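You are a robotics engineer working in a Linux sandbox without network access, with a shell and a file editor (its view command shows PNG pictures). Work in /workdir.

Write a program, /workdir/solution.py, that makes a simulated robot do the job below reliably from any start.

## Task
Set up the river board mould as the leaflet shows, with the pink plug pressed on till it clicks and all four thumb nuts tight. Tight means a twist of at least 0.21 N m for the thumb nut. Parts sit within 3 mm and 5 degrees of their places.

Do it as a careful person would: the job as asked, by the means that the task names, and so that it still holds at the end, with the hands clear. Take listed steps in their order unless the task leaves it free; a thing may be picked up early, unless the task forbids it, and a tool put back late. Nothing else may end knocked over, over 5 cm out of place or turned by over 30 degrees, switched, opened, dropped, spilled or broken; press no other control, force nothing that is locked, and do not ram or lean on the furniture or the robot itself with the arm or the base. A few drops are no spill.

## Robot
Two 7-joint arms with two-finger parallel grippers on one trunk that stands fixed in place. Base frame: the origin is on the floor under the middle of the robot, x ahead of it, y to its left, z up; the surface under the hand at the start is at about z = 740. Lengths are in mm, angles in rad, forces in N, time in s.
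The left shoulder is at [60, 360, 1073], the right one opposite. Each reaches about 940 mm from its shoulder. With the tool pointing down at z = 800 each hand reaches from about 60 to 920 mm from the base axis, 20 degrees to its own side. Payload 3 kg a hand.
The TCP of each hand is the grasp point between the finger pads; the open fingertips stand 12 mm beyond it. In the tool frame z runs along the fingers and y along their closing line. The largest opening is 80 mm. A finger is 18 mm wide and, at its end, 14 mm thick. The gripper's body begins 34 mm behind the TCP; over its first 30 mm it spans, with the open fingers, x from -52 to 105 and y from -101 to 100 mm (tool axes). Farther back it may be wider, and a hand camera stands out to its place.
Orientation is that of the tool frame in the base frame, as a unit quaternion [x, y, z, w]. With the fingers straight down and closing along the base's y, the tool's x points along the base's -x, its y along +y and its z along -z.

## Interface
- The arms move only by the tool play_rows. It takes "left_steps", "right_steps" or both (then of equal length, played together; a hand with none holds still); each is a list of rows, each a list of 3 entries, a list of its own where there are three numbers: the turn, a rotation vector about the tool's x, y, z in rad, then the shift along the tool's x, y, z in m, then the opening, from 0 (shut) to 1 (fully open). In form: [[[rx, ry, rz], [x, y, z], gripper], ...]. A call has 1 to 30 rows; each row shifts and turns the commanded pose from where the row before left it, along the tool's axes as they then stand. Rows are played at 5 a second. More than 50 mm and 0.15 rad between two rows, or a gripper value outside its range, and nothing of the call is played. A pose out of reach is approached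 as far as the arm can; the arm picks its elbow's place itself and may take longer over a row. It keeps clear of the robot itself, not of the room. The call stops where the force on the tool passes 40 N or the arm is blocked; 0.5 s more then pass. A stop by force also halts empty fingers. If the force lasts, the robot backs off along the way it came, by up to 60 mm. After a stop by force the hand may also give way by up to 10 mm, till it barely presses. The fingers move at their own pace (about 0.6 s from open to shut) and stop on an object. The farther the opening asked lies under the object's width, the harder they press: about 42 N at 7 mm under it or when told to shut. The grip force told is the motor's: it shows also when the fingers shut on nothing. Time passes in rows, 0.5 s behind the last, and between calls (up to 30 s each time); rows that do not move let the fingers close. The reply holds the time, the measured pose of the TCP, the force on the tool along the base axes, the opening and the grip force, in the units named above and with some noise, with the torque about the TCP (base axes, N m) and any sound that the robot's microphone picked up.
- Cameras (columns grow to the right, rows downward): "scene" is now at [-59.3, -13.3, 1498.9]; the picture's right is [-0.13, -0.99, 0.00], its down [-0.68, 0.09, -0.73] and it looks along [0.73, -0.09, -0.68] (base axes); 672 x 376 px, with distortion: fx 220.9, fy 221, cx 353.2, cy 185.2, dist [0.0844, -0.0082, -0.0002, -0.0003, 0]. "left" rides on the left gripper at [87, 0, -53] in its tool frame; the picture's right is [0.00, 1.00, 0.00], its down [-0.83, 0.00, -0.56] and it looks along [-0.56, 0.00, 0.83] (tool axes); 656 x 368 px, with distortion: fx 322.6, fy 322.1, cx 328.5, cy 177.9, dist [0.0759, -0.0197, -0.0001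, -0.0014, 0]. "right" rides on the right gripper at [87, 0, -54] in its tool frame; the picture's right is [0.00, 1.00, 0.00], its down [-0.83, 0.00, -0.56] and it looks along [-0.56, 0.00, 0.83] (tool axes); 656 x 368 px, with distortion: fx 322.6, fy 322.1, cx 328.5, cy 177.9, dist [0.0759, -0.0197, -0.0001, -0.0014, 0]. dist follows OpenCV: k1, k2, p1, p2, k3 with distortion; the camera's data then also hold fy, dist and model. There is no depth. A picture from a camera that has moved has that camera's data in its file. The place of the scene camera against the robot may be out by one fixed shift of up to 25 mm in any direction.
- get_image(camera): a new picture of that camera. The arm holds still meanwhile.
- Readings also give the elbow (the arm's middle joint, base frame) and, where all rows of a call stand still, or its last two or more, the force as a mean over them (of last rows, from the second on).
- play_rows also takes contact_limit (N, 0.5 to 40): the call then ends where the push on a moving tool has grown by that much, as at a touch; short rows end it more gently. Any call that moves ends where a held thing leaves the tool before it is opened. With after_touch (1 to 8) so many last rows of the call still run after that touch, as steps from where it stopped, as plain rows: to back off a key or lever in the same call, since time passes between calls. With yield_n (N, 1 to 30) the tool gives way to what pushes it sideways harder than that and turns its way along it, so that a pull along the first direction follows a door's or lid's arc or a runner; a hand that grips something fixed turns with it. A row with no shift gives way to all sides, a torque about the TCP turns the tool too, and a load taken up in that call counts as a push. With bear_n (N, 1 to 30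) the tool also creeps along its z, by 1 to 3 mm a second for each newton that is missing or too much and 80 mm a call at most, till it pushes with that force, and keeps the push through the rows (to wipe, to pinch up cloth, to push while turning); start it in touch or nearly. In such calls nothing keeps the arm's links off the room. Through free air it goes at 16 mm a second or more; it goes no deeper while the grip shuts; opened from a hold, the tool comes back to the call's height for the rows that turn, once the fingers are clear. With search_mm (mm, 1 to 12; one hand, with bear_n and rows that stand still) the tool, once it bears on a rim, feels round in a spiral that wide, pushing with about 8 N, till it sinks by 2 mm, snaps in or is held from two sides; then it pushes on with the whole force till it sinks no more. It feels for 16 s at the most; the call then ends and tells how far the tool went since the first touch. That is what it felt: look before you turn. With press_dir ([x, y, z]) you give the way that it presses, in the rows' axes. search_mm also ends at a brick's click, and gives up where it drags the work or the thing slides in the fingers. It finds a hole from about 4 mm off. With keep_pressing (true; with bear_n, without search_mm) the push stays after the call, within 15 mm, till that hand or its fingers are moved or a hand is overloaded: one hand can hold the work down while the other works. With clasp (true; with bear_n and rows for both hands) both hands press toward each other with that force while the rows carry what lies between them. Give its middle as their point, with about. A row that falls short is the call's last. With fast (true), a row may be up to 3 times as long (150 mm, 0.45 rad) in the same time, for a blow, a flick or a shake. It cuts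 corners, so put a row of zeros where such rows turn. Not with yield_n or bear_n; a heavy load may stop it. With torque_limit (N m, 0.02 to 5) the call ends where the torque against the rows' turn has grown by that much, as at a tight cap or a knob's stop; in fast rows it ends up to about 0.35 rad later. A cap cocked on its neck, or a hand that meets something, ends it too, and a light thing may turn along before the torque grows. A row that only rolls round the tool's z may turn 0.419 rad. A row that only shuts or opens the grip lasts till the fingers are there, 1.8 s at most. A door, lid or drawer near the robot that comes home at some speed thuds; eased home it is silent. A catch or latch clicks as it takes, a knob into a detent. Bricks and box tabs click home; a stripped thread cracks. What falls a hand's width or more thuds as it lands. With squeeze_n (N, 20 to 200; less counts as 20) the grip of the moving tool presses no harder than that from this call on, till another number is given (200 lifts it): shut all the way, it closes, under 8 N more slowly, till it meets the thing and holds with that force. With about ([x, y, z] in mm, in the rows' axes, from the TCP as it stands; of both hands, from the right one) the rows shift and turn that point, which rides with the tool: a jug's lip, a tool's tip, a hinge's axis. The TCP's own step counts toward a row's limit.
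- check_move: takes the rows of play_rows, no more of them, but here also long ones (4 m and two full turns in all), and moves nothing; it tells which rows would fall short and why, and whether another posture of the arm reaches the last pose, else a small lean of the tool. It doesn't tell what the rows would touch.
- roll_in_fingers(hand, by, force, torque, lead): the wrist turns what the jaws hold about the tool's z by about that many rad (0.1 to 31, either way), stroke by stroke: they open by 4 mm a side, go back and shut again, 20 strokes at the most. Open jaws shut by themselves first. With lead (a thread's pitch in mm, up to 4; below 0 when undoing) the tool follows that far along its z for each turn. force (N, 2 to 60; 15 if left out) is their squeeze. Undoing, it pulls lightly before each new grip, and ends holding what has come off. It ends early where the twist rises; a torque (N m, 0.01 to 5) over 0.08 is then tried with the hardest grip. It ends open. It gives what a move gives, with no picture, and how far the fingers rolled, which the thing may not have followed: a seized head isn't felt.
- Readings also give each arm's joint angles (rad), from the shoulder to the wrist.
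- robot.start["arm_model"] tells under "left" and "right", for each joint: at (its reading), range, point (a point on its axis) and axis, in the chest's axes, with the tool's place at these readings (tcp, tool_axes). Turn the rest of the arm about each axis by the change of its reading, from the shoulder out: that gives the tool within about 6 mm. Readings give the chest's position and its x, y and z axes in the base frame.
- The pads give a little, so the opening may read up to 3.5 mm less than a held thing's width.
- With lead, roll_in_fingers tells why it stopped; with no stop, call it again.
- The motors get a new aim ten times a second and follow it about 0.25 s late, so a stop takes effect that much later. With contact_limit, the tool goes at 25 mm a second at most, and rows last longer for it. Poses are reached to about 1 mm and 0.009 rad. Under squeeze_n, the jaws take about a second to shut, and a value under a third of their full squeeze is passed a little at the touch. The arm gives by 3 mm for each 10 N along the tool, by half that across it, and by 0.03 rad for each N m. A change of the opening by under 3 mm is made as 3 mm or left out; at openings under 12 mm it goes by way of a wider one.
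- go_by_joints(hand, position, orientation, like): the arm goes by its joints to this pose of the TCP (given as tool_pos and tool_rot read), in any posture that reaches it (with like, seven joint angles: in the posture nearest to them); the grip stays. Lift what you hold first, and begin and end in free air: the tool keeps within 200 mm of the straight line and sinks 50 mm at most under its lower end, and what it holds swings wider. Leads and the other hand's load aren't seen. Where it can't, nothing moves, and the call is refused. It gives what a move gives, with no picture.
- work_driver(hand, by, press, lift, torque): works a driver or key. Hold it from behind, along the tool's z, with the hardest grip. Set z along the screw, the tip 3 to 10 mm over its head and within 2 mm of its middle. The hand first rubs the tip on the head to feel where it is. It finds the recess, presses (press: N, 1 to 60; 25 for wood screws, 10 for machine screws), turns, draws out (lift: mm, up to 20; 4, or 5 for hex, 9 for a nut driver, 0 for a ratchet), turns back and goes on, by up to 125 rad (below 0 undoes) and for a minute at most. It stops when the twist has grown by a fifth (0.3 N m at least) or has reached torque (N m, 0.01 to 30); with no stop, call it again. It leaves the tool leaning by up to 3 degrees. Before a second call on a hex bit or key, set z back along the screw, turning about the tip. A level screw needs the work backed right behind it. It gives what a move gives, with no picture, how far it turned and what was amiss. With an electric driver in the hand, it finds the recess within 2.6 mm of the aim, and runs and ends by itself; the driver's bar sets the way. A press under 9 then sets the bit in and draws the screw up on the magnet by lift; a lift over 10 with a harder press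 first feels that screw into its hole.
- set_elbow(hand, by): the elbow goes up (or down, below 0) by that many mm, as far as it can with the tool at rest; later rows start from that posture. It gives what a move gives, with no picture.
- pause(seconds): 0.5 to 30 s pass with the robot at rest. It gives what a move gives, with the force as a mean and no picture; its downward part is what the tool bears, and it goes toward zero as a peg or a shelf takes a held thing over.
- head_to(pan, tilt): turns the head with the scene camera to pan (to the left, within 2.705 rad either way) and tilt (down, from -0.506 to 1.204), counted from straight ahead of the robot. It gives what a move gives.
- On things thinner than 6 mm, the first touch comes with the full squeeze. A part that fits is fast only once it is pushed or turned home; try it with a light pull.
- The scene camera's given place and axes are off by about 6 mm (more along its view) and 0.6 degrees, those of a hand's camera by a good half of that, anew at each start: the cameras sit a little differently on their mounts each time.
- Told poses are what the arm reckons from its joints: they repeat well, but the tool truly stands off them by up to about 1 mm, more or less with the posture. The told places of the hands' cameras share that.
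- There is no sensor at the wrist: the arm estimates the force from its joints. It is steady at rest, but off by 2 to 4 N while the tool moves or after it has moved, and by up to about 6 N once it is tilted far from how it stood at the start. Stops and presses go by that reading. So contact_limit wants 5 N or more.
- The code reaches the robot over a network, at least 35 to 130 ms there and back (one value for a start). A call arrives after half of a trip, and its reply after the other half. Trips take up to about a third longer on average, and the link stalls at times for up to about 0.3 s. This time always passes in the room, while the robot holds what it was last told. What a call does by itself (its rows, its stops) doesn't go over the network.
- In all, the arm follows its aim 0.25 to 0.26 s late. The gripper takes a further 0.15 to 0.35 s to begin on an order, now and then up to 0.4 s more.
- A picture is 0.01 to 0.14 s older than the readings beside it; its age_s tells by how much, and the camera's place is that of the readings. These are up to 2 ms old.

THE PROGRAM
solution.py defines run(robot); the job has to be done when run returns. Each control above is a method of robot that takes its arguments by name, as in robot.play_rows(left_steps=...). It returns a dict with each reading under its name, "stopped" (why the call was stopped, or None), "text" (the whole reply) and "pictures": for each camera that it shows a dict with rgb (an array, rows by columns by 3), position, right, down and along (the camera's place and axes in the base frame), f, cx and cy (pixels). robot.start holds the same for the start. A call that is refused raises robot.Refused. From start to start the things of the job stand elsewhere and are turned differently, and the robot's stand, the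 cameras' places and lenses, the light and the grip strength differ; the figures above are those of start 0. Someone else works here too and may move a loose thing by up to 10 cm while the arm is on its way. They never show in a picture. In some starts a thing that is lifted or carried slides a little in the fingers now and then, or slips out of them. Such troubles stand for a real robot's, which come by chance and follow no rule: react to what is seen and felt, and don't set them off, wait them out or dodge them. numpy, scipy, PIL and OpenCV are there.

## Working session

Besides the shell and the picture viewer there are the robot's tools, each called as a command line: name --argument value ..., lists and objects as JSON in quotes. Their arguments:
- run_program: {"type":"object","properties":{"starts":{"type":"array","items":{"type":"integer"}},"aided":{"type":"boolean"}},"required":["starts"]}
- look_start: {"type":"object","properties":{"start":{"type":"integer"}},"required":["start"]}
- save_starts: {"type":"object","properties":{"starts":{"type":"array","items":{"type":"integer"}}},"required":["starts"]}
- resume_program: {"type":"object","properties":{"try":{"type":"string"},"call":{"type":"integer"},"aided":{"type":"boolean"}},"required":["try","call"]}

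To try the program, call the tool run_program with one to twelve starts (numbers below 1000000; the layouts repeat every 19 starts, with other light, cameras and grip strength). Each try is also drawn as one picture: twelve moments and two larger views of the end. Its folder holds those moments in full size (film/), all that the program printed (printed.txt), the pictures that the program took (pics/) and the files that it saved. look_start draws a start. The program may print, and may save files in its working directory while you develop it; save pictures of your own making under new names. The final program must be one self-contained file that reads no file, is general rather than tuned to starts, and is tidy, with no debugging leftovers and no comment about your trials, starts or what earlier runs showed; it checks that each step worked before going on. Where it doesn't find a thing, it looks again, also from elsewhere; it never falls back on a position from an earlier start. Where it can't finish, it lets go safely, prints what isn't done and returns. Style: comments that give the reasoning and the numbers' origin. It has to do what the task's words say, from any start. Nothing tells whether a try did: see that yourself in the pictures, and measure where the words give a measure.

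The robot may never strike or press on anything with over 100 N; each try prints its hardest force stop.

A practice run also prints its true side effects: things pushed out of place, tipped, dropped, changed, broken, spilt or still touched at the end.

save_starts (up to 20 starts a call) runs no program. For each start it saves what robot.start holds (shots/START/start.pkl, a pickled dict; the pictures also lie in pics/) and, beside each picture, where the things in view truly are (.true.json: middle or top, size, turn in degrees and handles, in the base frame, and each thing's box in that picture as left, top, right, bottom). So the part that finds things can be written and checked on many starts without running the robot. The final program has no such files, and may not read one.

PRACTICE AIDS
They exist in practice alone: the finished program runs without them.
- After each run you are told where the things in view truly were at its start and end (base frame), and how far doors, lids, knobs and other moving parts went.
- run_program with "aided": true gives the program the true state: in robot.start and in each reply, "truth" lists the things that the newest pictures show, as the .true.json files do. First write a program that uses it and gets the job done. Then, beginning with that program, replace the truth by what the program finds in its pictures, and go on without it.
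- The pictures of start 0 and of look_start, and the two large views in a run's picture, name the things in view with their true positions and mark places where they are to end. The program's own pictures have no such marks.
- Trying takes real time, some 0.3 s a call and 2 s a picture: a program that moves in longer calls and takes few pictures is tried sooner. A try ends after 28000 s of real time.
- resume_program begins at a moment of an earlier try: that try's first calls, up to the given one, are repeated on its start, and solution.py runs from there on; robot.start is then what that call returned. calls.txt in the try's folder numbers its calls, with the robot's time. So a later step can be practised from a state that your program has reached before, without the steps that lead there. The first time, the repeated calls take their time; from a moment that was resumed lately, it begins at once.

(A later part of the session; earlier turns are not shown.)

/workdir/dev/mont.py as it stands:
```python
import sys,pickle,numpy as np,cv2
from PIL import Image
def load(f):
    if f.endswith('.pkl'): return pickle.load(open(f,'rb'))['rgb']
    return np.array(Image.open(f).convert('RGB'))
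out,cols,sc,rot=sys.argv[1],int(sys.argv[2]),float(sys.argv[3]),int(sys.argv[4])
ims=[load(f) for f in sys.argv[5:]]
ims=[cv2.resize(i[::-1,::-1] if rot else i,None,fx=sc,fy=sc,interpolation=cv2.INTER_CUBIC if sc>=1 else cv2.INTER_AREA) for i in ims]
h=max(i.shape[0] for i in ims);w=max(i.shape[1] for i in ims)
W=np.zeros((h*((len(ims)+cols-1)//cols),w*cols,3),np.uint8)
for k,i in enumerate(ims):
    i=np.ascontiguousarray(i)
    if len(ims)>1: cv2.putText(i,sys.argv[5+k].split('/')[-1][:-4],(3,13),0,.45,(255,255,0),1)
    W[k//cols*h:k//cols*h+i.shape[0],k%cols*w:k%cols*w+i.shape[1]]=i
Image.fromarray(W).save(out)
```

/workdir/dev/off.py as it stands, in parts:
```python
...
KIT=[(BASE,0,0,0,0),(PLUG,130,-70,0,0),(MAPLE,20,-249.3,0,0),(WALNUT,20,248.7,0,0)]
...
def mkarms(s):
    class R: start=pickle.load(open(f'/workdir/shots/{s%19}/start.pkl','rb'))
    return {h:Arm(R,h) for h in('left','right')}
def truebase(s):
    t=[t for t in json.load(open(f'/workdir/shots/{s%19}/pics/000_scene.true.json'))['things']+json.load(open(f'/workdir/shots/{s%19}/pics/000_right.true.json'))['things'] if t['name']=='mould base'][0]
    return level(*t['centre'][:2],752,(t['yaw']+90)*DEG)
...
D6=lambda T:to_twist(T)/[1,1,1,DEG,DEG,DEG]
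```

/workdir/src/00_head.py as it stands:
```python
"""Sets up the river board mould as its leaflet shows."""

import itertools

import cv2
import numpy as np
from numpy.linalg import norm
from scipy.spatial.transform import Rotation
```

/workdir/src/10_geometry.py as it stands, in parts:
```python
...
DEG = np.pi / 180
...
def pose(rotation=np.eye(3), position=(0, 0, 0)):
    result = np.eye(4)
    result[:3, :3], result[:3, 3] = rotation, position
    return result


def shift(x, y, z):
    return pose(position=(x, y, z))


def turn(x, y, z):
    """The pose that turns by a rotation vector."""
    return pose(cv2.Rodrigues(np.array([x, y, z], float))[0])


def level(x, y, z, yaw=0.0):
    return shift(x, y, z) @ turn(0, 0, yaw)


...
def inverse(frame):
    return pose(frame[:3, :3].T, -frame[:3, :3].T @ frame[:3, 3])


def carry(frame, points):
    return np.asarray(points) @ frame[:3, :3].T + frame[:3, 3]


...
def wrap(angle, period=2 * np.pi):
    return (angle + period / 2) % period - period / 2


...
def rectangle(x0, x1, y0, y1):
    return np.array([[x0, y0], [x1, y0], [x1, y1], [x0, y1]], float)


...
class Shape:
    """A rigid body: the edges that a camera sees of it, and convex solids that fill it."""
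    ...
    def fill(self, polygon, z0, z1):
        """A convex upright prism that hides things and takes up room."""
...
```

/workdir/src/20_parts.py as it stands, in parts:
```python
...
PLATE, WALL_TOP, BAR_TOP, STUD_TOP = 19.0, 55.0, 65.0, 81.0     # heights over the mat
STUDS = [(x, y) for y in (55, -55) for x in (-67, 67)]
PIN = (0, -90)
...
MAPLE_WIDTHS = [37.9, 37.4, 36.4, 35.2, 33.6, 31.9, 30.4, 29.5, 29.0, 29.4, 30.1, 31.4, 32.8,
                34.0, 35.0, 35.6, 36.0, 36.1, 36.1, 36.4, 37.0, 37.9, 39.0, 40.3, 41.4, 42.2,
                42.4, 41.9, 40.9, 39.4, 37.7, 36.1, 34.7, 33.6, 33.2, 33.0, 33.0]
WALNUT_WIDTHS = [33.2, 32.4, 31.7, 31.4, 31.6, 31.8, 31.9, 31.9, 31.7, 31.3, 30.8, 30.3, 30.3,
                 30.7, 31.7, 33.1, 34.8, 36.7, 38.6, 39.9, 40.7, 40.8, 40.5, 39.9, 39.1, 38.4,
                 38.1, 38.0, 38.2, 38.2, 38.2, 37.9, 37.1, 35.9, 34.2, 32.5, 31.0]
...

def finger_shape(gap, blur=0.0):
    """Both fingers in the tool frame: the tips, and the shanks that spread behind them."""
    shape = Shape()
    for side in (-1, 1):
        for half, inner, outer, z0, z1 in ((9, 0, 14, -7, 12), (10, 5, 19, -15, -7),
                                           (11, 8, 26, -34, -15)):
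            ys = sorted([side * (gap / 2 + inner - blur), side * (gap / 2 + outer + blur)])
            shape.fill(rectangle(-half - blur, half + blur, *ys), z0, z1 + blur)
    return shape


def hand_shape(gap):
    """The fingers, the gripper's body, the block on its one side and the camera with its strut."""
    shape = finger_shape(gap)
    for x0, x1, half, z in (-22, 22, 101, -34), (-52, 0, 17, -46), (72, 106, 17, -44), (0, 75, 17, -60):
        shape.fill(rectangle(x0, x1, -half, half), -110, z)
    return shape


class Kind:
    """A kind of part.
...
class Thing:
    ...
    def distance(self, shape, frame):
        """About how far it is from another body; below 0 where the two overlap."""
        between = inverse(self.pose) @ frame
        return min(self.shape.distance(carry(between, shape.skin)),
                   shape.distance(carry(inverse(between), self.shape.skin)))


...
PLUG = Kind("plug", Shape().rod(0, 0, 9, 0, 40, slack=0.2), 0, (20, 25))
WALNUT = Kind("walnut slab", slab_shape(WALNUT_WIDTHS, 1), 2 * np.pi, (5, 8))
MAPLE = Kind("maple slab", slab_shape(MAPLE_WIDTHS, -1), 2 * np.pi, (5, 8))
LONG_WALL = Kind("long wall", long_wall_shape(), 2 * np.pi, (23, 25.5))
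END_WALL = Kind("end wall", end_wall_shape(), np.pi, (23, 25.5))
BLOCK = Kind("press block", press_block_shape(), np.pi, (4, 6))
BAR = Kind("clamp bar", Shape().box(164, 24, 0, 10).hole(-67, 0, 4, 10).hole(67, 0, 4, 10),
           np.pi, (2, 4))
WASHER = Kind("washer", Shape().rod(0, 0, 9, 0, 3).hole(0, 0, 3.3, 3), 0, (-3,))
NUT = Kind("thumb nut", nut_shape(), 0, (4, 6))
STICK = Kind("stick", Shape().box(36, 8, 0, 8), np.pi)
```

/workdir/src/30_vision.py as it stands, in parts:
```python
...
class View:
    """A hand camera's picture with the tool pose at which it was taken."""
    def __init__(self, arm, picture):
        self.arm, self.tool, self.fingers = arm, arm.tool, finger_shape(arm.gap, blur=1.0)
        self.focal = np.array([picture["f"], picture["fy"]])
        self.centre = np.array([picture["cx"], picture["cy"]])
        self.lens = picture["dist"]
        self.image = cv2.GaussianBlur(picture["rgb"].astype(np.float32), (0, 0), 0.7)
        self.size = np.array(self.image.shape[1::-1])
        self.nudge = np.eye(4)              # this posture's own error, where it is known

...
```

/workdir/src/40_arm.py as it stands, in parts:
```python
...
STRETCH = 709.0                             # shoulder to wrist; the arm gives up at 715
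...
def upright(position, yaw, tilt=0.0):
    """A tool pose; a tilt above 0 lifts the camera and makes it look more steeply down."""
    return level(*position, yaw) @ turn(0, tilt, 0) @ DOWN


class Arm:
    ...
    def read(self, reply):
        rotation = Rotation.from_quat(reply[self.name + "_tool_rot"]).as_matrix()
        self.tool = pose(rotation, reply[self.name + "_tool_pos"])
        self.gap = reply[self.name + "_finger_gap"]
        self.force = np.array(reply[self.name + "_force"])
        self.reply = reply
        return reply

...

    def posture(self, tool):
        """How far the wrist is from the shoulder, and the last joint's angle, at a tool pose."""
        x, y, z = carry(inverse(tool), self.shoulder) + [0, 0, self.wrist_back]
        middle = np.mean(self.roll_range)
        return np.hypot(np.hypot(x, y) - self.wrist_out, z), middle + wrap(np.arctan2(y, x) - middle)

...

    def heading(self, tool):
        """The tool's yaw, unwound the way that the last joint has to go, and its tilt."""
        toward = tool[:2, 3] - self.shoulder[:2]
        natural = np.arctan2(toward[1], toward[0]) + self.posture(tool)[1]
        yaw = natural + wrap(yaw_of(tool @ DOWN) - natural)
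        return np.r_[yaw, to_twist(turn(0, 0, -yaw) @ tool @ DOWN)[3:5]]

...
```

View /workdir/dev/v.png

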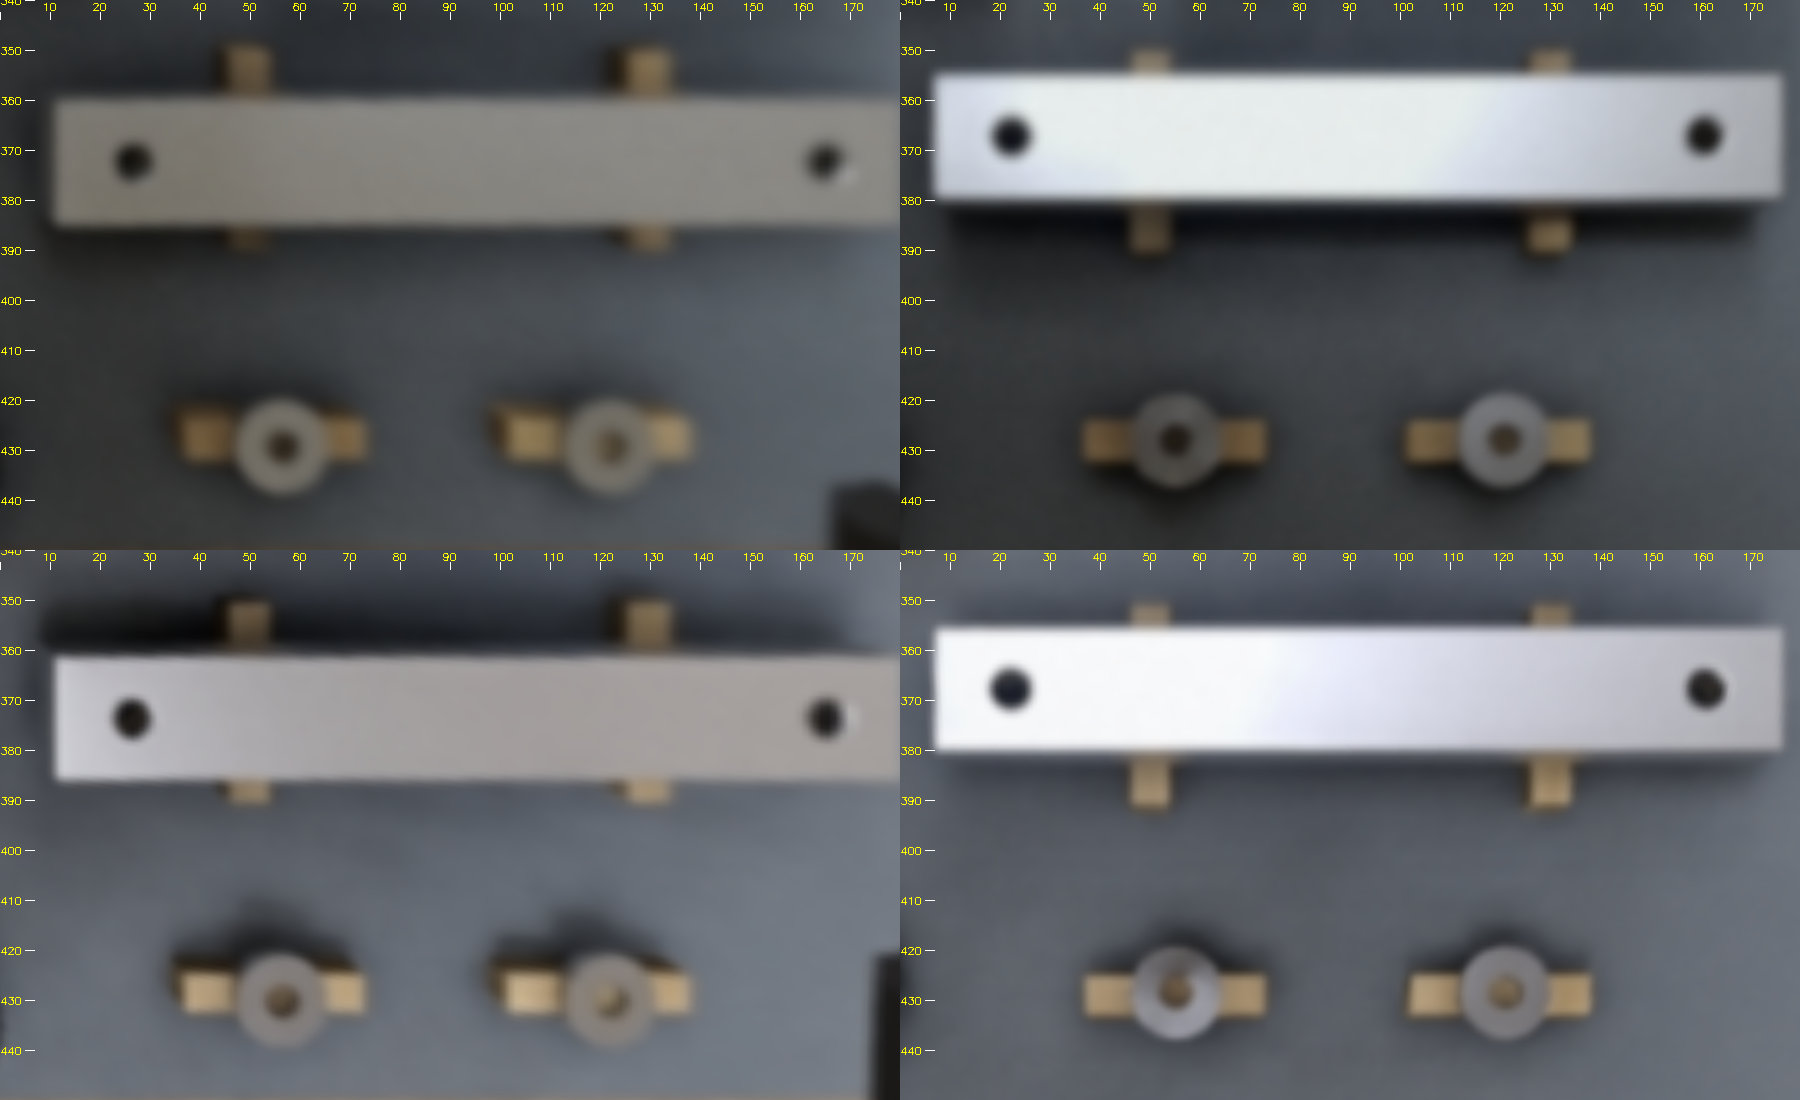

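```bash
cd /workdir; python3 - <<'E'
p='/workdir/src/40_arm.py'; s=open(p).read()
a=s.index('    def posture(self'); b=s.index('    def heading(')
s=s[:a]+'''    def posture(self, tools):
        """How far the wrist is from the shoulder, and the last joint's angle, at tool poses."""
        x, y, z = np.einsum("...ij,...i->j...", tools[..., :3, :3], self.shoulder - tools[..., :3, 3])
        middle = np.mean(self.roll_range)
        return (np.hypot(np.hypot(x, y) - self.wrist_out, z + self.wrist_back),
                middle + wrap(np.arctan2(y, x) - middle))

    def strain(self, tools):
        """0 for an easy pose, rising to 1 at the limits of reach; above 1 is out of reach."""
        stretch, roll = self.posture(tools)
        spare = np.minimum(roll - self.roll_range[0], self.roll_range[1] - roll)
        return np.max([0 * roll, 1 + (stretch - STRETCH) / 25, 1 + (5 - spare / DEG) / 15], axis=0)

'''+s[b:]
s=s.rstrip('\n')+'''

    def look(self):
        return View(self, self.robot.get_image(camera=self.name)["pictures"][self.name])
'''
open(p,'w').write(s)
E
cat > src/50_plan.py <<'E'
# ---------------------------------------------------------------- choosing a grip

TIP = 12.0                                  # the fingertips stand this far beyond the TCP
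ROOM = 1.5                                  # the least room between the hand and anything
REACH_ROUND, LET_GO = 12.0, 6.0             # the opening beyond a part's width: to take, to leave


class Hold:
    """A way to hold a part from above, across its width.

    The hand may tilt about its closing line, which reaches farther; it grips less well then.
    """

    def __init__(self, kind, x, tip, tilt, yaw):
        def span(half):
            return kind.shape.skin[abs(kind.shape.skin[:, 0] - x) < half, 1]

        self.width, contact = np.ptp(span(9)), (max(tip, 0) + kind.size[2]) / 2
        centre = (x, (span(9).min() + span(9).max()) / 2, contact)
        self.tool = upright(centre, yaw, tilt) @ shift(0, 0, (contact - tip) / np.cos(tilt) - TIP)
        slant = self.width - np.ptp(span(3.5))          # of a slab's wavy edge under the pad
        self.cost = abs(x) / 40 + abs(tilt) / (15 * DEG) + abs(tip - kind.tips[0]) / 6 + slant / 3
        self.taking = hand_shape(self.width + REACH_ROUND)
        self.leaving = hand_shape(self.width + LET_GO)
E
python3 - <<'E'
import time
exec(open('/workdir/dev/off.py').read())
t=time.time(); 
for i in range(20): h=hand_shape(30)
print((time.time()-t)/20,len(h.skin))
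E
```

```text
0.0031513571739196777 2226
```

```bash
cd /workdir; sed -i 's/^import itertools/import functools\nimport itertools/' src/00_head.py
sed -i 's/^def hand_shape(gap):/@functools.lru_cache(maxsize=None)\ndef hand_shape(gap):/' src/20_parts.py
cat > src/50_plan.py <<'E'
# ---------------------------------------------------------------- choosing a grip

TIP = 12.0                                  # the fingertips stand this far beyond the TCP
ROOM = 1.5                                  # the least room between the hand and anything
TAKING, LEAVING = 12.0, 6.0                 # the opening beyond a part's width
TILTS = np.arange(-25, 31, 5) * DEG


class Hold:
    """A way to hold a part from above, across its width.

    The hand may tilt about its closing line, which reaches farther; it grips less well then.
    """

    def __init__(self, kind, x, tip, tilt, yaw):
        def span(half):
            return kind.shape.skin[abs(kind.shape.skin[:, 0] - x) < half, 1]

        self.width, contact = np.ptp(span(9)), (max(tip, 0) + kind.size[2]) / 2
        centre = (x, (span(9).min() + span(9).max()) / 2, contact)
        self.tool = upright(centre, yaw, tilt) @ shift(0, 0, (contact - tip) / np.cos(tilt) - TIP)
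        slant = self.width - np.ptp(span(3.5))          # of a slab's wavy edge under the pad
        self.cost = abs(x) / 40 + abs(tilt) / (15 * DEG) + abs(tip - kind.tips[0]) / 6 + slant / 3


@functools.lru_cache(maxsize=None)
def holds(kind):
    offsets = np.arange(-40, 41, 5) if kind.period else [0]
    yaws = (0, np.pi) if kind.period > np.pi else (0,)
    return [Hold(kind, *values) for values in itertools.product(offsets, kind.tips, TILTS, yaws)]


def has_room(tool, opening, things):
    hand = hand_shape(round(opening))
    return all(thing.distance(hand, tool) > ROOM for thing in things)


class Move:
    """One arm's way to take a part from where it lies to a goal: the tool's poses at both ends."""

    def __init__(self, cost, arm, hold, take, leave):
        self.cost, self.arm, self.hold, self.take, self.leave = cost, arm, hold, take, leave


def best_move(arms, thing, goal, others, height):
    """The easiest move of a thing to a goal, carried at a height, or None if no hand can make it."""
    kind, options = thing.kind, []
    for arm in arms:
        ends = []
        for frame in (thing.pose, goal):
            tools = np.array([frame @ spin for spin in kind.turns]) @ np.array(
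                [hold.tool for hold in holds(kind)])[:, None]
            raised = tools.copy()
            raised[..., 2, 3] = height
            strain = np.maximum(arm.strain(tools), arm.strain(raised))
            costs = np.where(strain < 1, strain + 0.05 * abs(arm.posture(tools)[1]), np.inf)
            ends.append([[(cost[i], tool[i]) for i in np.argsort(cost) if cost[i] < np.inf]
                         for cost, tool in zip(costs, tools)])
        options += [(hold.cost + takes[0][0] + leaves[0][0], arm, hold, takes, leaves)
                    for hold, takes, leaves in zip(holds(kind), *ends) if takes and leaves]

    def first_free(poses, opening, itself):
        return next((tool for _, tool in poses if has_room(tool, opening, others + [itself])), None)

    for cost, arm, hold, takes, leaves in sorted(options, key=lambda option: option[0]):
        leave = first_free(leaves, hold.width + LEAVING, Thing(kind, goal))
        take = None if leave is None else first_free(takes, hold.width + TAKING, thing)
        if take is not None:
            return Move(cost, arm, hold, take, leave)
    return None
E
cat > dev/t3.py <<'E'
exec(open('/workdir/dev/off.py').read())
Q=np.pi/2
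STEPS=[(PLUG,[level(*PIN,PLATE)]),(WALNUT,[level(-55.3+max(WALNUT_WIDTHS)/2,0,PLATE,-Q)]),(MAPLE,[level(55.3-max(MAPLE_WIDTHS)/2,0,PLATE,-Q)]),
(LONG_WALL,[level(-67,0,PLATE,-Q),level(67,0,PLATE,Q)]),(END_WALL,[level(0,y,PLATE) for y in(116,-116)]),(BLOCK,[level(0,y,39) for y in(55,-55)]),(BAR,[level(0,y,55) for y in(55,-55)]),
(WASHER,[level(x,y,65) for x,y in STUDS]),(NUT,[level(x,y,68) for x,y in STUDS])]
FENCE=Kind('fence',Shape().fill(rectangle(0,20,-500,500),0,200),0)
for s in map(int,sys.argv[1:]):
    arms=list(mkarms(s).values()); B=truebase(s); print('START',s,D6(B))
    things=[Thing(k[0],B@level(*k[1:])) for k in KIT]
    things+=[Thing(STICK,t.pose@shift(0,0,-8)) for t in things if t.kind is WASHER]+[Thing(FENCE,B@shift(210,0,0)@turn(0,15*DEG,0))]
    for kind,places in STEPS:
        parts=[t for t in things if t.kind is kind]; t0=time.time()
        M=[[best_move(arms,t,B@g,[o for o in things if o is not t],752+135) for g in places] for t in parts]
        perm=min(itertools.permutations(range(len(parts))),key=lambda p:sum(M[i][j].cost if M[i][j] else 10 for i,j in enumerate(p)))
        for i,j in enumerate(perm):
            m=M[i][j]; t=parts[i]
            print(kind.name.ljust(12),(inverse(B)@t.pose)[:2,3].round(),places[j][:2,3],*([m.arm.name,round(m.cost,2),'hold',m.hold.tool[:3,3].round(),'take',(m.arm.heading(m.take)/DEG).round(),np.round(m.arm.posture(m.take)[0]),'leave',(m.arm.heading(m.leave)/DEG).round(),np.round(m.arm.posture(m.leave)[0])] if m else ['NONE']),round(time.time()-t0,1))
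        for i,j in enumerate(perm): parts[i].pose=B@places[j]
E
python3 - <<'E'
exec(open('/workdir/dev/off.py').read())
for s in range(19): print(s,D6(truebase(s))[[0,1,5]],end='; ')
E
echo; python3 dev/t3.py 0 1
```

```text
0 [ 707. -113.    2.]; 1 [ 710. -176.   -4.]; 2 [ 703. -154.   -1.]; 3 [ 708. -159.   -3.]; 4 [ 730. -166.    2.]; 5 [ 714. -136.   -2.]; 6 [ 732. -133.   -2.]; 7 [ 722. -154.    0.]; 8 [ 728. -125.    1.]; 9 [ 719. -124.    0.]; 10 [ 692. -154.   -2.]; 11 [ 716. -136.   -4.]; 12 [ 706. -121.    3.]; 13 [ 709. -176.   -1.]; 14 [ 712. -151.   -2.]; 15 [ 741. -147.    0.]; 16 [ 718. -155.   -3.]; 17 [ 700. -145.    1.]; 18 [ 698. -147.    0.]; 
START 0 [ 707. -113.  752.    0.    0.    2.]
plug         [130. -70.] [  0. -90.] right 0.7 hold [-0.  0. 32.] take [ 12.   0. -10.] 685.0 leave [ 12.   0. -10.] 552.0 0.0
walnut slab  [ 20. 249.] [-34.9   0. ] NONE 3.6
maple slab   [  20. -249.] [34.1  0. ] NONE 8.3
long wall    [  45. -186.] [67.  0.] right 0.07 hold [ 0.  0. 35.] take [2. 0. 0.] 618.0 leave [92.  0.  0.] 671.0 0.3
long wall    [ 45. 186.] [-67.   0.] left 0.18 hold [ 0.  0. 35.] take [-178.    0.    0.] 659.0 leave [-88.   0.   0.] 665.0 0.3
end wall     [ 115. -315.] [   0. -116.] right 0.51 hold [-20.   0.  35.] take [2. 0. 0.] 672.0 leave [2. 0. 0.] 560.0 0.3
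end wall     [115. 315.] [  0. 116.] left 0.04 hold [ 0.  0. 35.] take [2. 0. 0.] 683.0 leave [2. 0. 0.] 650.0 0.3
press block  [ -35. -315.] [  0. -55.] right 0.52 hold [20.  0. 16.] take [2. 0. 0.] 567.0 leave [2. 0. 0.] 611.0 0.3
press block  [-35. 315.] [ 0. 55.] left 0.05 hold [ 0.  0. 16.] take [2. 0. 0.] 543.0 leave [2. 0. 0.] 683.0 0.3
clamp bar    [  90. -370.] [  0. -55.] right 0.52 hold [-20.   0.  14.] take [2. 0. 0.] 658.0 leave [2. 0. 0.] 571.0 0.3
clamp bar    [ 90. 370.] [ 0. 55.] left 0.04 hold [ 0.  0. 14.] take [2. 0. 0.] 649.0 leave [2. 0. 0.] 682.0 0.3
washer       [  55. -428.] [-67.  55.] NONE 31.8
washer       [ 120. -428.] [67. 55.] NONE 31.8
washer       [ 55. 428.] [-67. -55.] NONE 31.8
washer       [120. 428.] [ 67. -55.] NONE 31.8
thumb nut    [ -38. -372.] [67. 55.] right 0.13 hold [ 0.  0. 16.] take [-8.  0.  0.] 555.0 leave [22.  0.  0.] 687.0 0.5
thumb nut    [ -15. -431.] [ 67. -55.] right 0.0 hold [ 0.  0. 16.] take [-18.   0.   0.] 593.0 leave [12.  0.  0.] 655.0 0.5
thumb nut    [-38. 372.] [-67. -55.] left 0.34 hold [-1.  0. 16.] take [-8. -0. -5.] 510.0 leave [-38.  -0.  -5.] 682.0 0.5
thumb nut    [-15. 431.] [-67.  55.] left 0.01 hold [ 0.  0. 16.] take [-8.  0.  0.] 539.0 leave [-38.   0.   0.] 628.0 0.5
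START 1 [ 710. -176.  752.    0.    0.   -4.]
plug         [130. -70.] [  0. -90.] right 0.34 hold [-0.  0. 32.] take [ 6. -0. -5.] 682.0 leave [ 6.  0. -5.] 549.0 0.0
walnut slab  [ 20. 249.] [-34.9   0. ] NONE 2.6
maple slab   [  20. -249.] [34.1  0. ] NONE 7.0
long wall    [  45. -186.] [67.  0.] right 0.07 hold [ 0.  0. 35.] take [-4.  0.  0.] 599.0 leave [86.  0.  0.] 654.0 0.1
long wall    [ 45. 186.] [-67.   0.] right 0.9 hold [15. -0. 35.] take [-4.  0. -5.] 686.0 leave [86.  0. -5.] 517.0 0.1
end wall     [ 115. -315.] [   0. -116.] right 0.51 hold [-20.   0.  35.] take [-4.  0.  0.] 652.0 leave [-4.  0.  0.] 541.0 0.1
end wall     [115. 315.] [  0. 116.] left 1.19 hold [-6.  0. 35.] take [ -4.   0. -15.] 685.0 leave [ -4.  -0. -15.] 649.0 0.1
press block  [ -35. -315.] [ 0. 55.] right 0.03 hold [ 0.  0. 16.] take [-4.  0.  0.] 528.0 leave [-4.  0.  0.] 611.0 0.2
press block  [-35. 315.] [  0. -55.] right 1.47 hold [-31.   0.  16.] take [ -4.  -0. -10.] 684.0 leave [ -4.   0. -10.] 514.0 0.2
clamp bar    [  90. -370.] [  0. -55.] right 0.52 hold [20.  0. 14.] take [-4.  0.  0.] 677.0 leave [-4.  0.  0.] 592.0 0.1
clamp bar    [ 90. 370.] [ 0. 55.] left 1.04 hold [-2.  0. 14.] take [ -4.  -0. -15.] 656.0 leave [ -4.   0. -15.] 683.0 0.1
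washer       [  55. -428.] [-67.  55.] NONE 17.6
washer       [ 120. -428.] [67. 55.] NONE 17.6
washer       [ 55. 428.] [-67. -55.] NONE 17.6
washer       [120. 428.] [ 67. -55.] NONE 17.6
thumb nut    [ -38. -372.] [67. 55.] right 0.0 hold [ 0.  0. 16.] take [-14.   0.   0.] 536.0 leave [16.  0.  0.] 671.0 0.3
thumb nut    [ -15. -431.] [ 67. -55.] right 0.01 hold [ 0.  0. 16.] take [-24.   0.   0.] 573.0 leave [6. 0. 0.] 637.0 0.3
thumb nut    [-38. 372.] [-67. -55.] left 1.11 hold [-1.  0. 16.] take [-14.  -0. -15.] 534.0 leave [-44.  -0. -15.] 687.0 0.3
thumb nut    [-15. 431.] [-67.  55.] left 0.01 hold [ 0.  0. 16.] take [-4.  0.  0.] 593.0 leave [-44.   0.   0.] 669.0 0.3
```

```bash
cd /workdir; python3 - <<'E'
exec(open('/workdir/dev/off.py').read())
B=np.eye(4); base=Thing(BASE,B)
g=level(55.3-max(MAPLE_WIDTHS)/2,0,PLATE,-np.pi/2); t=Thing(MAPLE,g)
for h in sorted(holds(MAPLE),key=lambda h:h.cost)[:5]:
    hand=hand_shape(round(h.width+6)); print(h.cost,h.width,h.tool[:3,3],base.distance(hand,g@h.tool),t.distance(hand,g@h.tool), MAPLE.shape.distance(carry(h.tool,hand.skin)))
print(MAPLE.shape.solids[0])
E
```

```text
0.0 36.4 [ 0.  3. 17.] 5.0 2.1890818184619754 2.1890818184619754
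0.0 36.4 [ 0.  3. 17.] 5.0 2.1890818184619754 2.1890818184619754
0.25277777777777766 36.4 [-5.  3. 17.] 5.0 2.6866004135669677 2.6866004135669677
0.25277777777777766 36.4 [-5.  3. 17.] 5.0 2.6866004135669677 2.6866004135669677
0.30555555555555475 36.016666666666666 [-10.     3.19  17.  ] 5.0 2.908333333333335 2.934979007305339
(array([[ 0.15, -0.99,  0.  ],
       [ 1.  ,  0.  ,  0.  ],
       [ 0.  ,  1.  , -0.  ],
       [-1.  ,  0.  ,  0.  ],
       [ 0.  ,  0.  ,  1.  ],
       [-0.  , -0.  , -1.  ]]), array([  0.49, -90.  ,  21.2 , 108.  ,  20.  ,   0.  ]))
```

```bash
cd /workdir; python3 dev/mont.py dev/v.png 2 1.4 0 runs/005_start0/g*.pkl; cat runs/005_start0/solution.py | tail -30
```

```text
    b=B(robot)
    CAM=np.array([87,0,-53.5])
    h='right'
    b.go(h,[700,-150,900],DOWN)
    def pr(t): 
        p,R=b.pose(h); print(t,p,np.round(np.degrees(Rot.from_matrix(R@DOWN.T).as_rotvec()),2),b.last[h+'_force'],b.last['t'])
    for k in range(3):
        b.call('play_rows',right_steps=[[[0,0,0],[0,0,0],1]]); pr('zero')
    for k in range(6):
        b.call('play_rows',right_steps=[[[0,0,0],[0,0.0003,0],1]]); pr('+y .3')
    for k in range(6):
        b.call('play_rows',right_steps=[[[0,0,0],[0,-0.0003,0],1]]); pr('-y .3')
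    for k in range(4):
        b.call('play_rows',right_steps=[[[0,0,0.002],[0.0003,0,0],1]]); pr('-x .3, rot .11')
    b.call('pause',seconds=1); pr('pause')
    for k in range(6):
        s=1 if k%2 else -1
        b.call('play_rows',right_steps=[[[0,0,0],[0,s*0.04,0],1]]*2); pr('80 %d'%s)
    b.call('pause',seconds=1); pr('pause')
    r=b.call('check_move',right_steps=[[[0,0,0],[-0.3,0,0],1]]); print(r['text'][:600],[k for k in r if 'left' not in k and 'right' not in k])
    # left camera looks along -y
    R=rz(-90)@ry(-56)@DOWN
    b.go('right',[520,-150,1000],DOWN)
    b.go('left',np.array([520,200,1040])-R@CAM,R)
    b.snap('left','g0')
    b.go('right',[520,-150,1000],rz(90)@DOWN); b.snap('left','g1')
    b.go('right',[520,-150,1000],rz(0)@DOWN)
    b.go('right',[520,-150,1000],rz(-90)@DOWN,g=0.3); b.snap('left','g2'); b.snap('right','f03')
    b.go('right',[520,-150,1000],rz(0)@DOWN,g=0)
    b.go('right',[520,-80,1040],rx(90)@DOWN,g=0); b.snap('left','g3'); b.snap('right','f00')
```

View /workdir/dev/v.png

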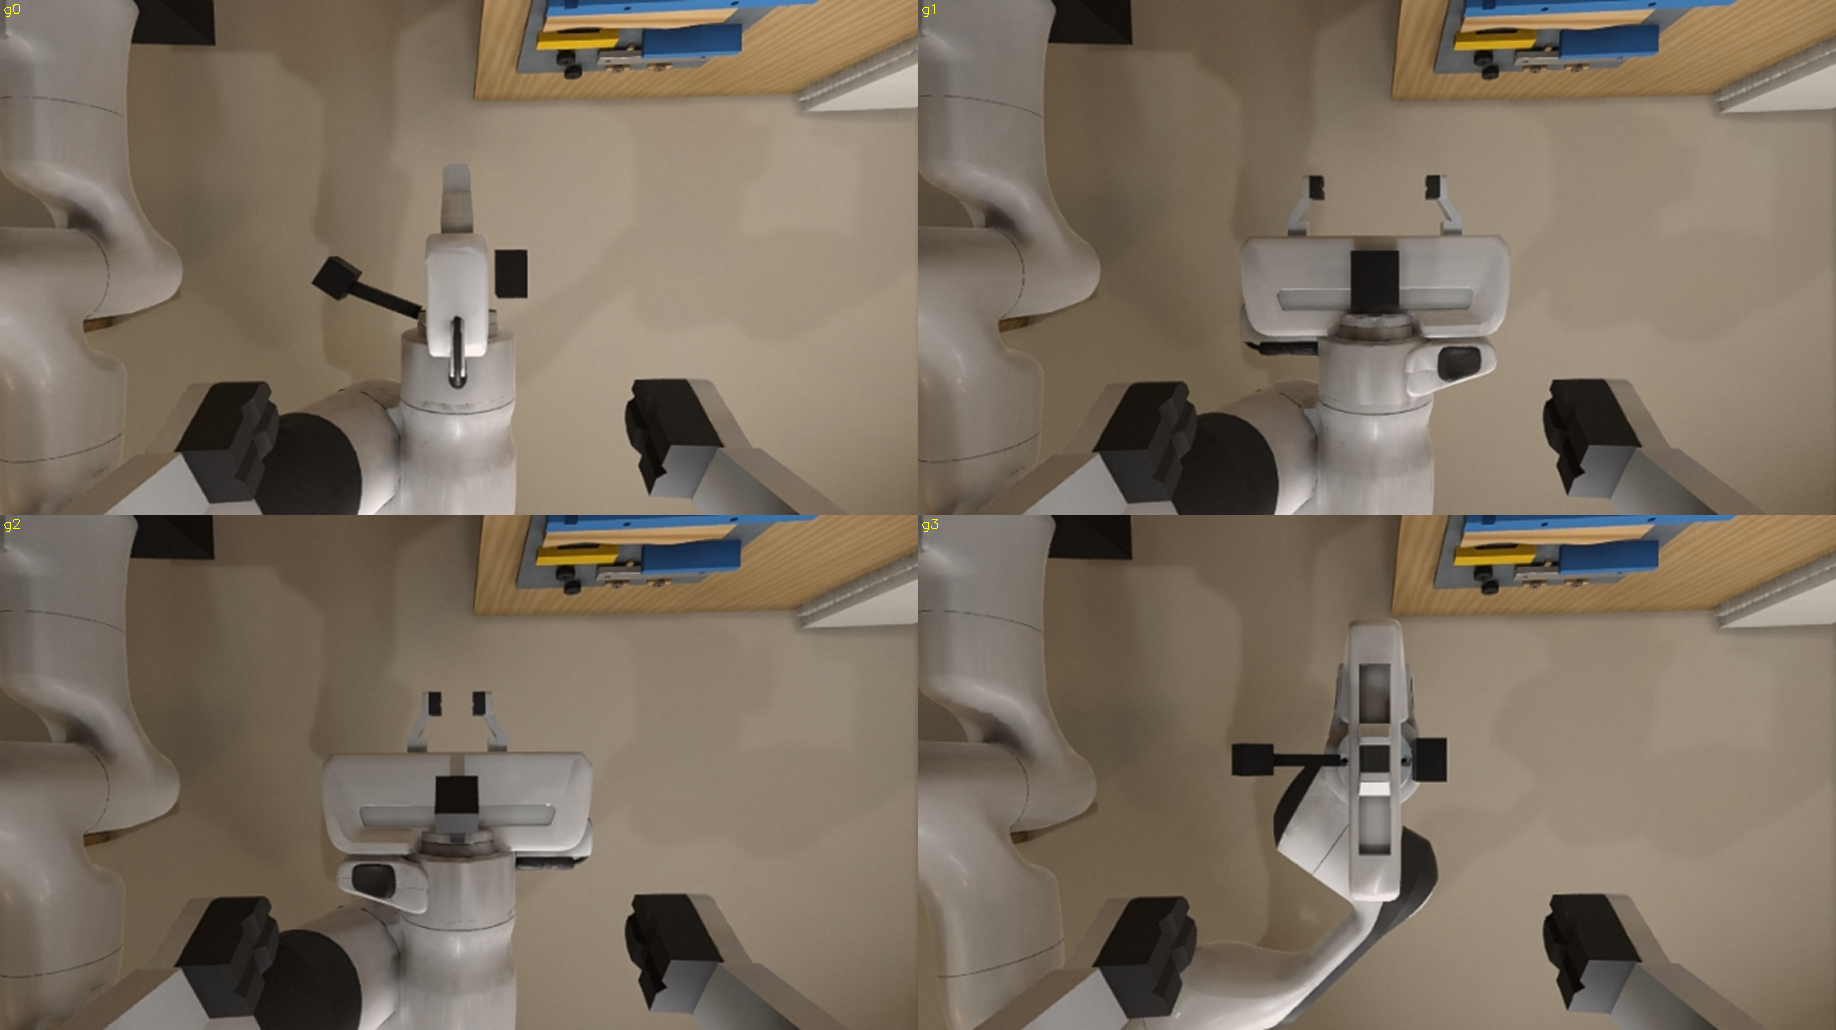

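```bash
cd /workdir; python3 - <<'E'
p='/workdir/src/20_parts.py'; s=open(p).read()
a=s.index('def finger_shape'); b=s.index('@functools.lru_cache')
s=s[:a]+'''@functools.lru_cache(maxsize=None)
def finger_shape(gap, blur=0.0):
    """Both fingers in the tool frame: they thicken from 14 mm at the tips to 26 mm at the roots."""
    shape = Shape()
    for side in (-1, 1):
        for half, inner, outer, z0, z1 in ((9, 0, 16, 4, 12), (9, 0, 19, -7, 4),
                                           (10, 4, 23, -18, -7), (11, 6, 26, -34, -18)):
            ys = sorted([side * (gap / 2 + inner - blur), side * (gap / 2 + outer + blur)])
            shape.fill(rectangle(-half - blur, half + blur, *ys), z0, z1 + blur)
    return shape


'''+s[b:]
s=s.replace("(5, 8))","(7, 9))")
s=s.replace("0, (-3,))","0, (-3, 0.4))")
open(p,'w').write(s)
p='/workdir/src/30_vision.py'; s=open(p).read()
s=s.replace("finger_shape(arm.gap, blur=1.0)","finger_shape(round(arm.gap), 1.0)")
open(p,'w').write(s)
p='/workdir/src/50_plan.py'; s=open(p).read()
s=s.replace("TAKING, LEAVING = 12.0, 6.0 ","TAKING, LEAVING = 10.0, 6.0 ")
s=s.replace('''        slant = self.width''','''        # Where the fingertips reach under the part, it is let go that much over its place.
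        self.drop = max(0.0, 9 * abs(np.sin(tilt)) - tip + ROOM + 0.1)
        slant = self.width''')
s=s.replace('''        for frame in (thing.pose, goal):
            tools = np.array([frame @ spin for spin in kind.turns]) @ np.array(
                [hold.tool for hold in holds(kind)])[:, None]
''','''        for frame in (thing.pose, goal):
            tools = np.array([frame @ spin for spin in kind.turns]) @ np.array(
                [shift(0, 0, hold.drop * (frame is goal)) @ hold.tool
                 for hold in holds(kind)])[:, None]
''')
open(p,'w').write(s)
E
python3 dev/t3.py 15 1 4
```

```text
START 15 [ 741. -147.  752.    0.    0.    0.]
plug         [130. -70.] [  0. -90.] right 1.33 hold [-0.  0. 31.] take [ 10.   0. -20.] 681.0 leave [ 10.   0. -20.] 549.0 0.0
walnut slab  [ 20. 249.] [-34.9   0. ] NONE 1.3
maple slab   [  20. -249.] [34.1  0. ] right 0.56 hold [ 0.  3. 21.] take [180.   0.   0.] 621.0 leave [90.  0.  0.] 665.0 0.2
long wall    [  45. -186.] [67.  0.] right 0.41 hold [ 0.  0. 35.] take [-0.  0.  0.] 644.0 leave [90.  0.  0.] 693.0 0.4
long wall    [ 45. 186.] [-67.   0.] right 1.88 hold [40. -0. 35.] take [-0. -0. -5.] 695.0 leave [90. -0. -5.] 549.0 0.4
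end wall     [ 115. -315.] [   0. -116.] right 0.85 hold [-20.   0.  35.] take [-0.  0. -5.] 682.0 leave [ 0.  0. -5.] 566.0 0.2
end wall     [115. 315.] [  0. 116.] left 1.18 hold [-6.  0. 35.] take [  0.   0. -15.] 684.0 leave [ -0.   0. -15.] 654.0 0.2
press block  [ -35. -315.] [  0. -55.] right 0.52 hold [20.  0. 16.] take [0. 0. 0.] 594.0 leave [0. 0. 0.] 634.0 0.3
press block  [-35. 315.] [ 0. 55.] left 1.3 hold [-11.   0.  16.] take [ -0.   0. -15.] 542.0 leave [ -0.   0. -15.] 683.0 0.3
clamp bar    [  90. -370.] [  0. -55.] right 0.59 hold [-20.   0.  14.] take [0. 0. 0.] 686.0 leave [-0.  0.  0.] 593.0 0.2
clamp bar    [ 90. 370.] [ 0. 55.] left 1.22 hold [-7.  0. 14.] take [ -0.   0. -15.] 650.0 leave [  0.   0. -15.] 685.0 0.2
washer       [  55. -428.] [ 67. -55.] right 0.08 hold [0. 0. 9.] take [-20.   0.   0.] 686.0 leave [10.  0.  0.] 678.0 0.5
washer       [ 120. -428.] [67. 55.] right 1.51 hold [-2.  0.  8.] take [-20.  -0. -20.] 688.0 leave [ 10.   0. -20.] 644.0 0.5
washer       [ 55. 428.] [-67.  55.] left 0.01 hold [0. 0. 9.] take [-10.   0.   0.] 660.0 leave [-40.   0.   0.] 676.0 0.5
washer       [120. 428.] [-67. -55.] left 1.34 hold [-2.  0.  8.] take [-10.   0. -20.] 664.0 leave [-40.   0. -20.] 681.0 0.5
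thumb nut    [ -38. -372.] [ 67. -55.] right 0.01 hold [ 0.  0. 16.] take [-10.   0.   0.] 583.0 leave [10.  0.  0.] 677.0 0.4
thumb nut    [ -15. -431.] [67. 55.] right 0.56 hold [-1.  0. 16.] take [-20.   0.  -5.] 604.0 leave [20.  0. -5.] 690.0 0.4
thumb nut    [-38. 372.] [-67. -55.] left 1.34 hold [-2.  0. 15.] take [-10.   0. -20.] 521.0 leave [-40.   0. -20.] 681.0 0.4
thumb nut    [-15. 431.] [-67.  55.] left 0.01 hold [ 0.  0. 16.] take [-10.   0.   0.] 591.0 leave [-40.   0.   0.] 675.0 0.4
START 1 [ 710. -176.  752.    0.    0.   -4.]
plug         [130. -70.] [  0. -90.] right 0.34 hold [-0.  0. 32.] take [ 6. -0. -5.] 682.0 leave [ 6.  0. -5.] 549.0 0.0
walnut slab  [ 20. 249.] [-34.9   0. ] right 2.2 hold [-21.  -3.  21.] take [176.  -0.   5.] 698.0 leave [86. -0.  5.] 571.0 0.6
maple slab   [  20. -249.] [34.1  0. ] right 0.55 hold [ 0.  3. 21.] take [176.   0.   0.] 575.0 leave [86.  0.  0.] 627.0 0.1
long wall    [  45. -186.] [67.  0.] right 0.07 hold [ 0.  0. 35.] take [-4.  0.  0.] 599.0 leave [86.  0.  0.] 654.0 0.2
long wall    [ 45. 186.] [-67.   0.] right 0.9 hold [15. -0. 35.] take [-4.  0. -5.] 686.0 leave [86.  0. -5.] 517.0 0.2
end wall     [ 115. -315.] [   0. -116.] right 0.51 hold [-20.   0.  35.] take [-4.  0.  0.] 652.0 leave [-4.  0.  0.] 541.0 0.2
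end wall     [115. 315.] [  0. 116.] left 1.19 hold [-6.  0. 35.] take [ -4.   0. -15.] 685.0 leave [ -4.  -0. -15.] 649.0 0.2
press block  [ -35. -315.] [ 0. 55.] right 0.03 hold [ 0.  0. 16.] take [-4.  0.  0.] 528.0 leave [-4.  0.  0.] 611.0 0.3
press block  [-35. 315.] [  0. -55.] right 1.47 hold [-31.   0.  16.] take [ -4.  -0. -10.] 684.0 leave [ -4.   0. -10.] 514.0 0.3
clamp bar    [  90. -370.] [  0. -55.] right 0.52 hold [20.  0. 14.] take [-4.  0.  0.] 677.0 leave [-4.  0.  0.] 592.0 0.2
clamp bar    [ 90. 370.] [ 0. 55.] left 1.04 hold [-2.  0. 14.] take [ -4.  -0. -15.] 656.0 leave [ -4.   0. -15.] 683.0 0.2
washer       [  55. -428.] [ 67. -55.] right 0.01 hold [0. 0. 9.] take [-24.   0.   0.] 638.0 leave [6. 0. 0.] 637.0 0.4
washer       [ 120. -428.] [67. 55.] right 0.34 hold [-1.  0.  9.] take [-14.  -0.  -5.] 683.0 leave [16.  0. -5.] 653.0 0.4
washer       [ 55. 428.] [-67.  55.] left 0.01 hold [0. 0. 9.] take [-4.  0.  0.] 662.0 leave [-44.   0.   0.] 669.0 0.4
washer       [120. 428.] [-67. -55.] left 1.11 hold [-2.  0.  9.] take [ -4.  -0. -15.] 680.0 leave [-44.  -0. -15.] 687.0 0.4
thumb nut    [ -38. -372.] [67. 55.] right 0.0 hold [ 0.  0. 16.] take [-14.   0.   0.] 536.0 leave [16.  0.  0.] 671.0 0.4
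thumb nut    [ -15. -431.] [ 67. -55.] right 0.01 hold [ 0.  0. 16.] take [-24.   0.   0.] 573.0 leave [6. 0. 0.] 637.0 0.4
thumb nut    [-38. 372.] [-67. -55.] left 1.11 hold [-1.  0. 16.] take [-14.  -0. -15.] 534.0 leave [-44.  -0. -15.] 687.0 0.4
thumb nut    [-15. 431.] [-67.  55.] left 0.01 hold [ 0.  0. 16.] take [-4.  0.  0.] 593.0 leave [-44.   0.   0.] 669.0 0.4
START 4 [ 730. -166.  752.    0.    0.    2.]
plug         [130. -70.] [  0. -90.] right 1.01 hold [-0.  0. 32.] take [ 12.  -0. -15.] 683.0 leave [ 12.   0. -15.] 550.0 0.0
walnut slab  [ 20. 249.] [-34.9   0. ] right 2.21 hold [-21.  -3.  21.] take [182.  -0.   5.] 698.0 leave [92.  0.  5.] 588.0 0.5
maple slab   [  20. -249.] [34.1  0. ] right 0.56 hold [ 0.  3. 21.] take [182.   0.   0.] 620.0 leave [92.  0.  0.] 650.0 0.2
long wall    [  45. -186.] [67.  0.] right 0.07 hold [ 0.  0. 35.] take [2. 0. 0.] 638.0 leave [92.  0.  0.] 677.0 0.2
long wall    [ 45. 186.] [-67.   0.] right 1.05 hold [25. -0. 35.] take [ 2. -0. -5.] 684.0 leave [92.  0. -5.] 538.0 0.2
end wall     [ 115. -315.] [   0. -116.] right 0.87 hold [-20.   0.  35.] take [ 2. -0. -5.] 685.0 leave [ 2. -0. -5.] 557.0 0.2
end wall     [115. 315.] [  0. 116.] left 0.8 hold [-1.  0. 35.] take [  2.   0. -10.] 686.0 leave [  2.  -0. -10.] 669.0 0.2
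press block  [ -35. -315.] [ 0. 55.] right 0.03 hold [ 0.  0. 16.] take [2. 0. 0.] 578.0 leave [2. 0. 0.] 628.0 0.3
press block  [-35. 315.] [  0. -55.] right 1.21 hold [-21.   0.  16.] take [  2.  -0. -10.] 682.0 leave [  2.  -0. -10.] 549.0 0.3
clamp bar    [  90. -370.] [  0. -55.] right 0.72 hold [-25.   0.  14.] take [2. 0. 0.] 686.0 leave [2. 0. 0.] 575.0 0.2
clamp bar    [ 90. 370.] [ 0. 55.] left 1.3 hold [-7.  0. 14.] take [  2.   0. -15.] 630.0 leave [  2.  -0. -15.] 687.0 0.2
washer       [  55. -428.] [67. 55.] right 0.34 hold [-1.  0.  9.] take [-18.  -0.  -5.] 677.0 leave [22. -0. -5.] 672.0 0.4
washer       [ 120. -428.] [ 67. -55.] right 1.69 hold [-3.  0.  8.] take [-18.  -0. -25.] 684.0 leave [ 12.  -0. -25.] 589.0 0.4
washer       [ 55. 428.] [-67.  55.] left 0.0 hold [0. 0. 9.] take [-8.  0.  0.] 636.0 leave [-38.   0.   0.] 678.0 0.4
washer       [120. 428.] [-67. -55.] left 1.53 hold [-2.  0.  8.] take [ -8.   0. -20.] 640.0 leave [-38.  -0. -20.] 689.0 0.4
thumb nut    [ -38. -372.] [-67. -55.] right 0.0 hold [ 0.  0. 16.] take [-18.   0.   0.] 590.0 leave [12.  0.  0.] 533.0 0.4
thumb nut    [ -15. -431.] [ 67. -55.] right 0.0 hold [ 0.  0. 16.] take [-18.   0.   0.] 630.0 leave [12.  0.  0.] 665.0 0.4
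thumb nut    [-38. 372.] [67. 55.] right 1.76 hold [-2.  0. 15.] take [ 42.   0. -25.] 686.0 leave [ 22.   0. -25.] 614.0 0.4
thumb nut    [-15. 431.] [-67.  55.] left 0.0 hold [ 0.  0. 16.] take [-8.  0.  0.] 568.0 leave [-38.   0.   0.] 678.0 0.4
```

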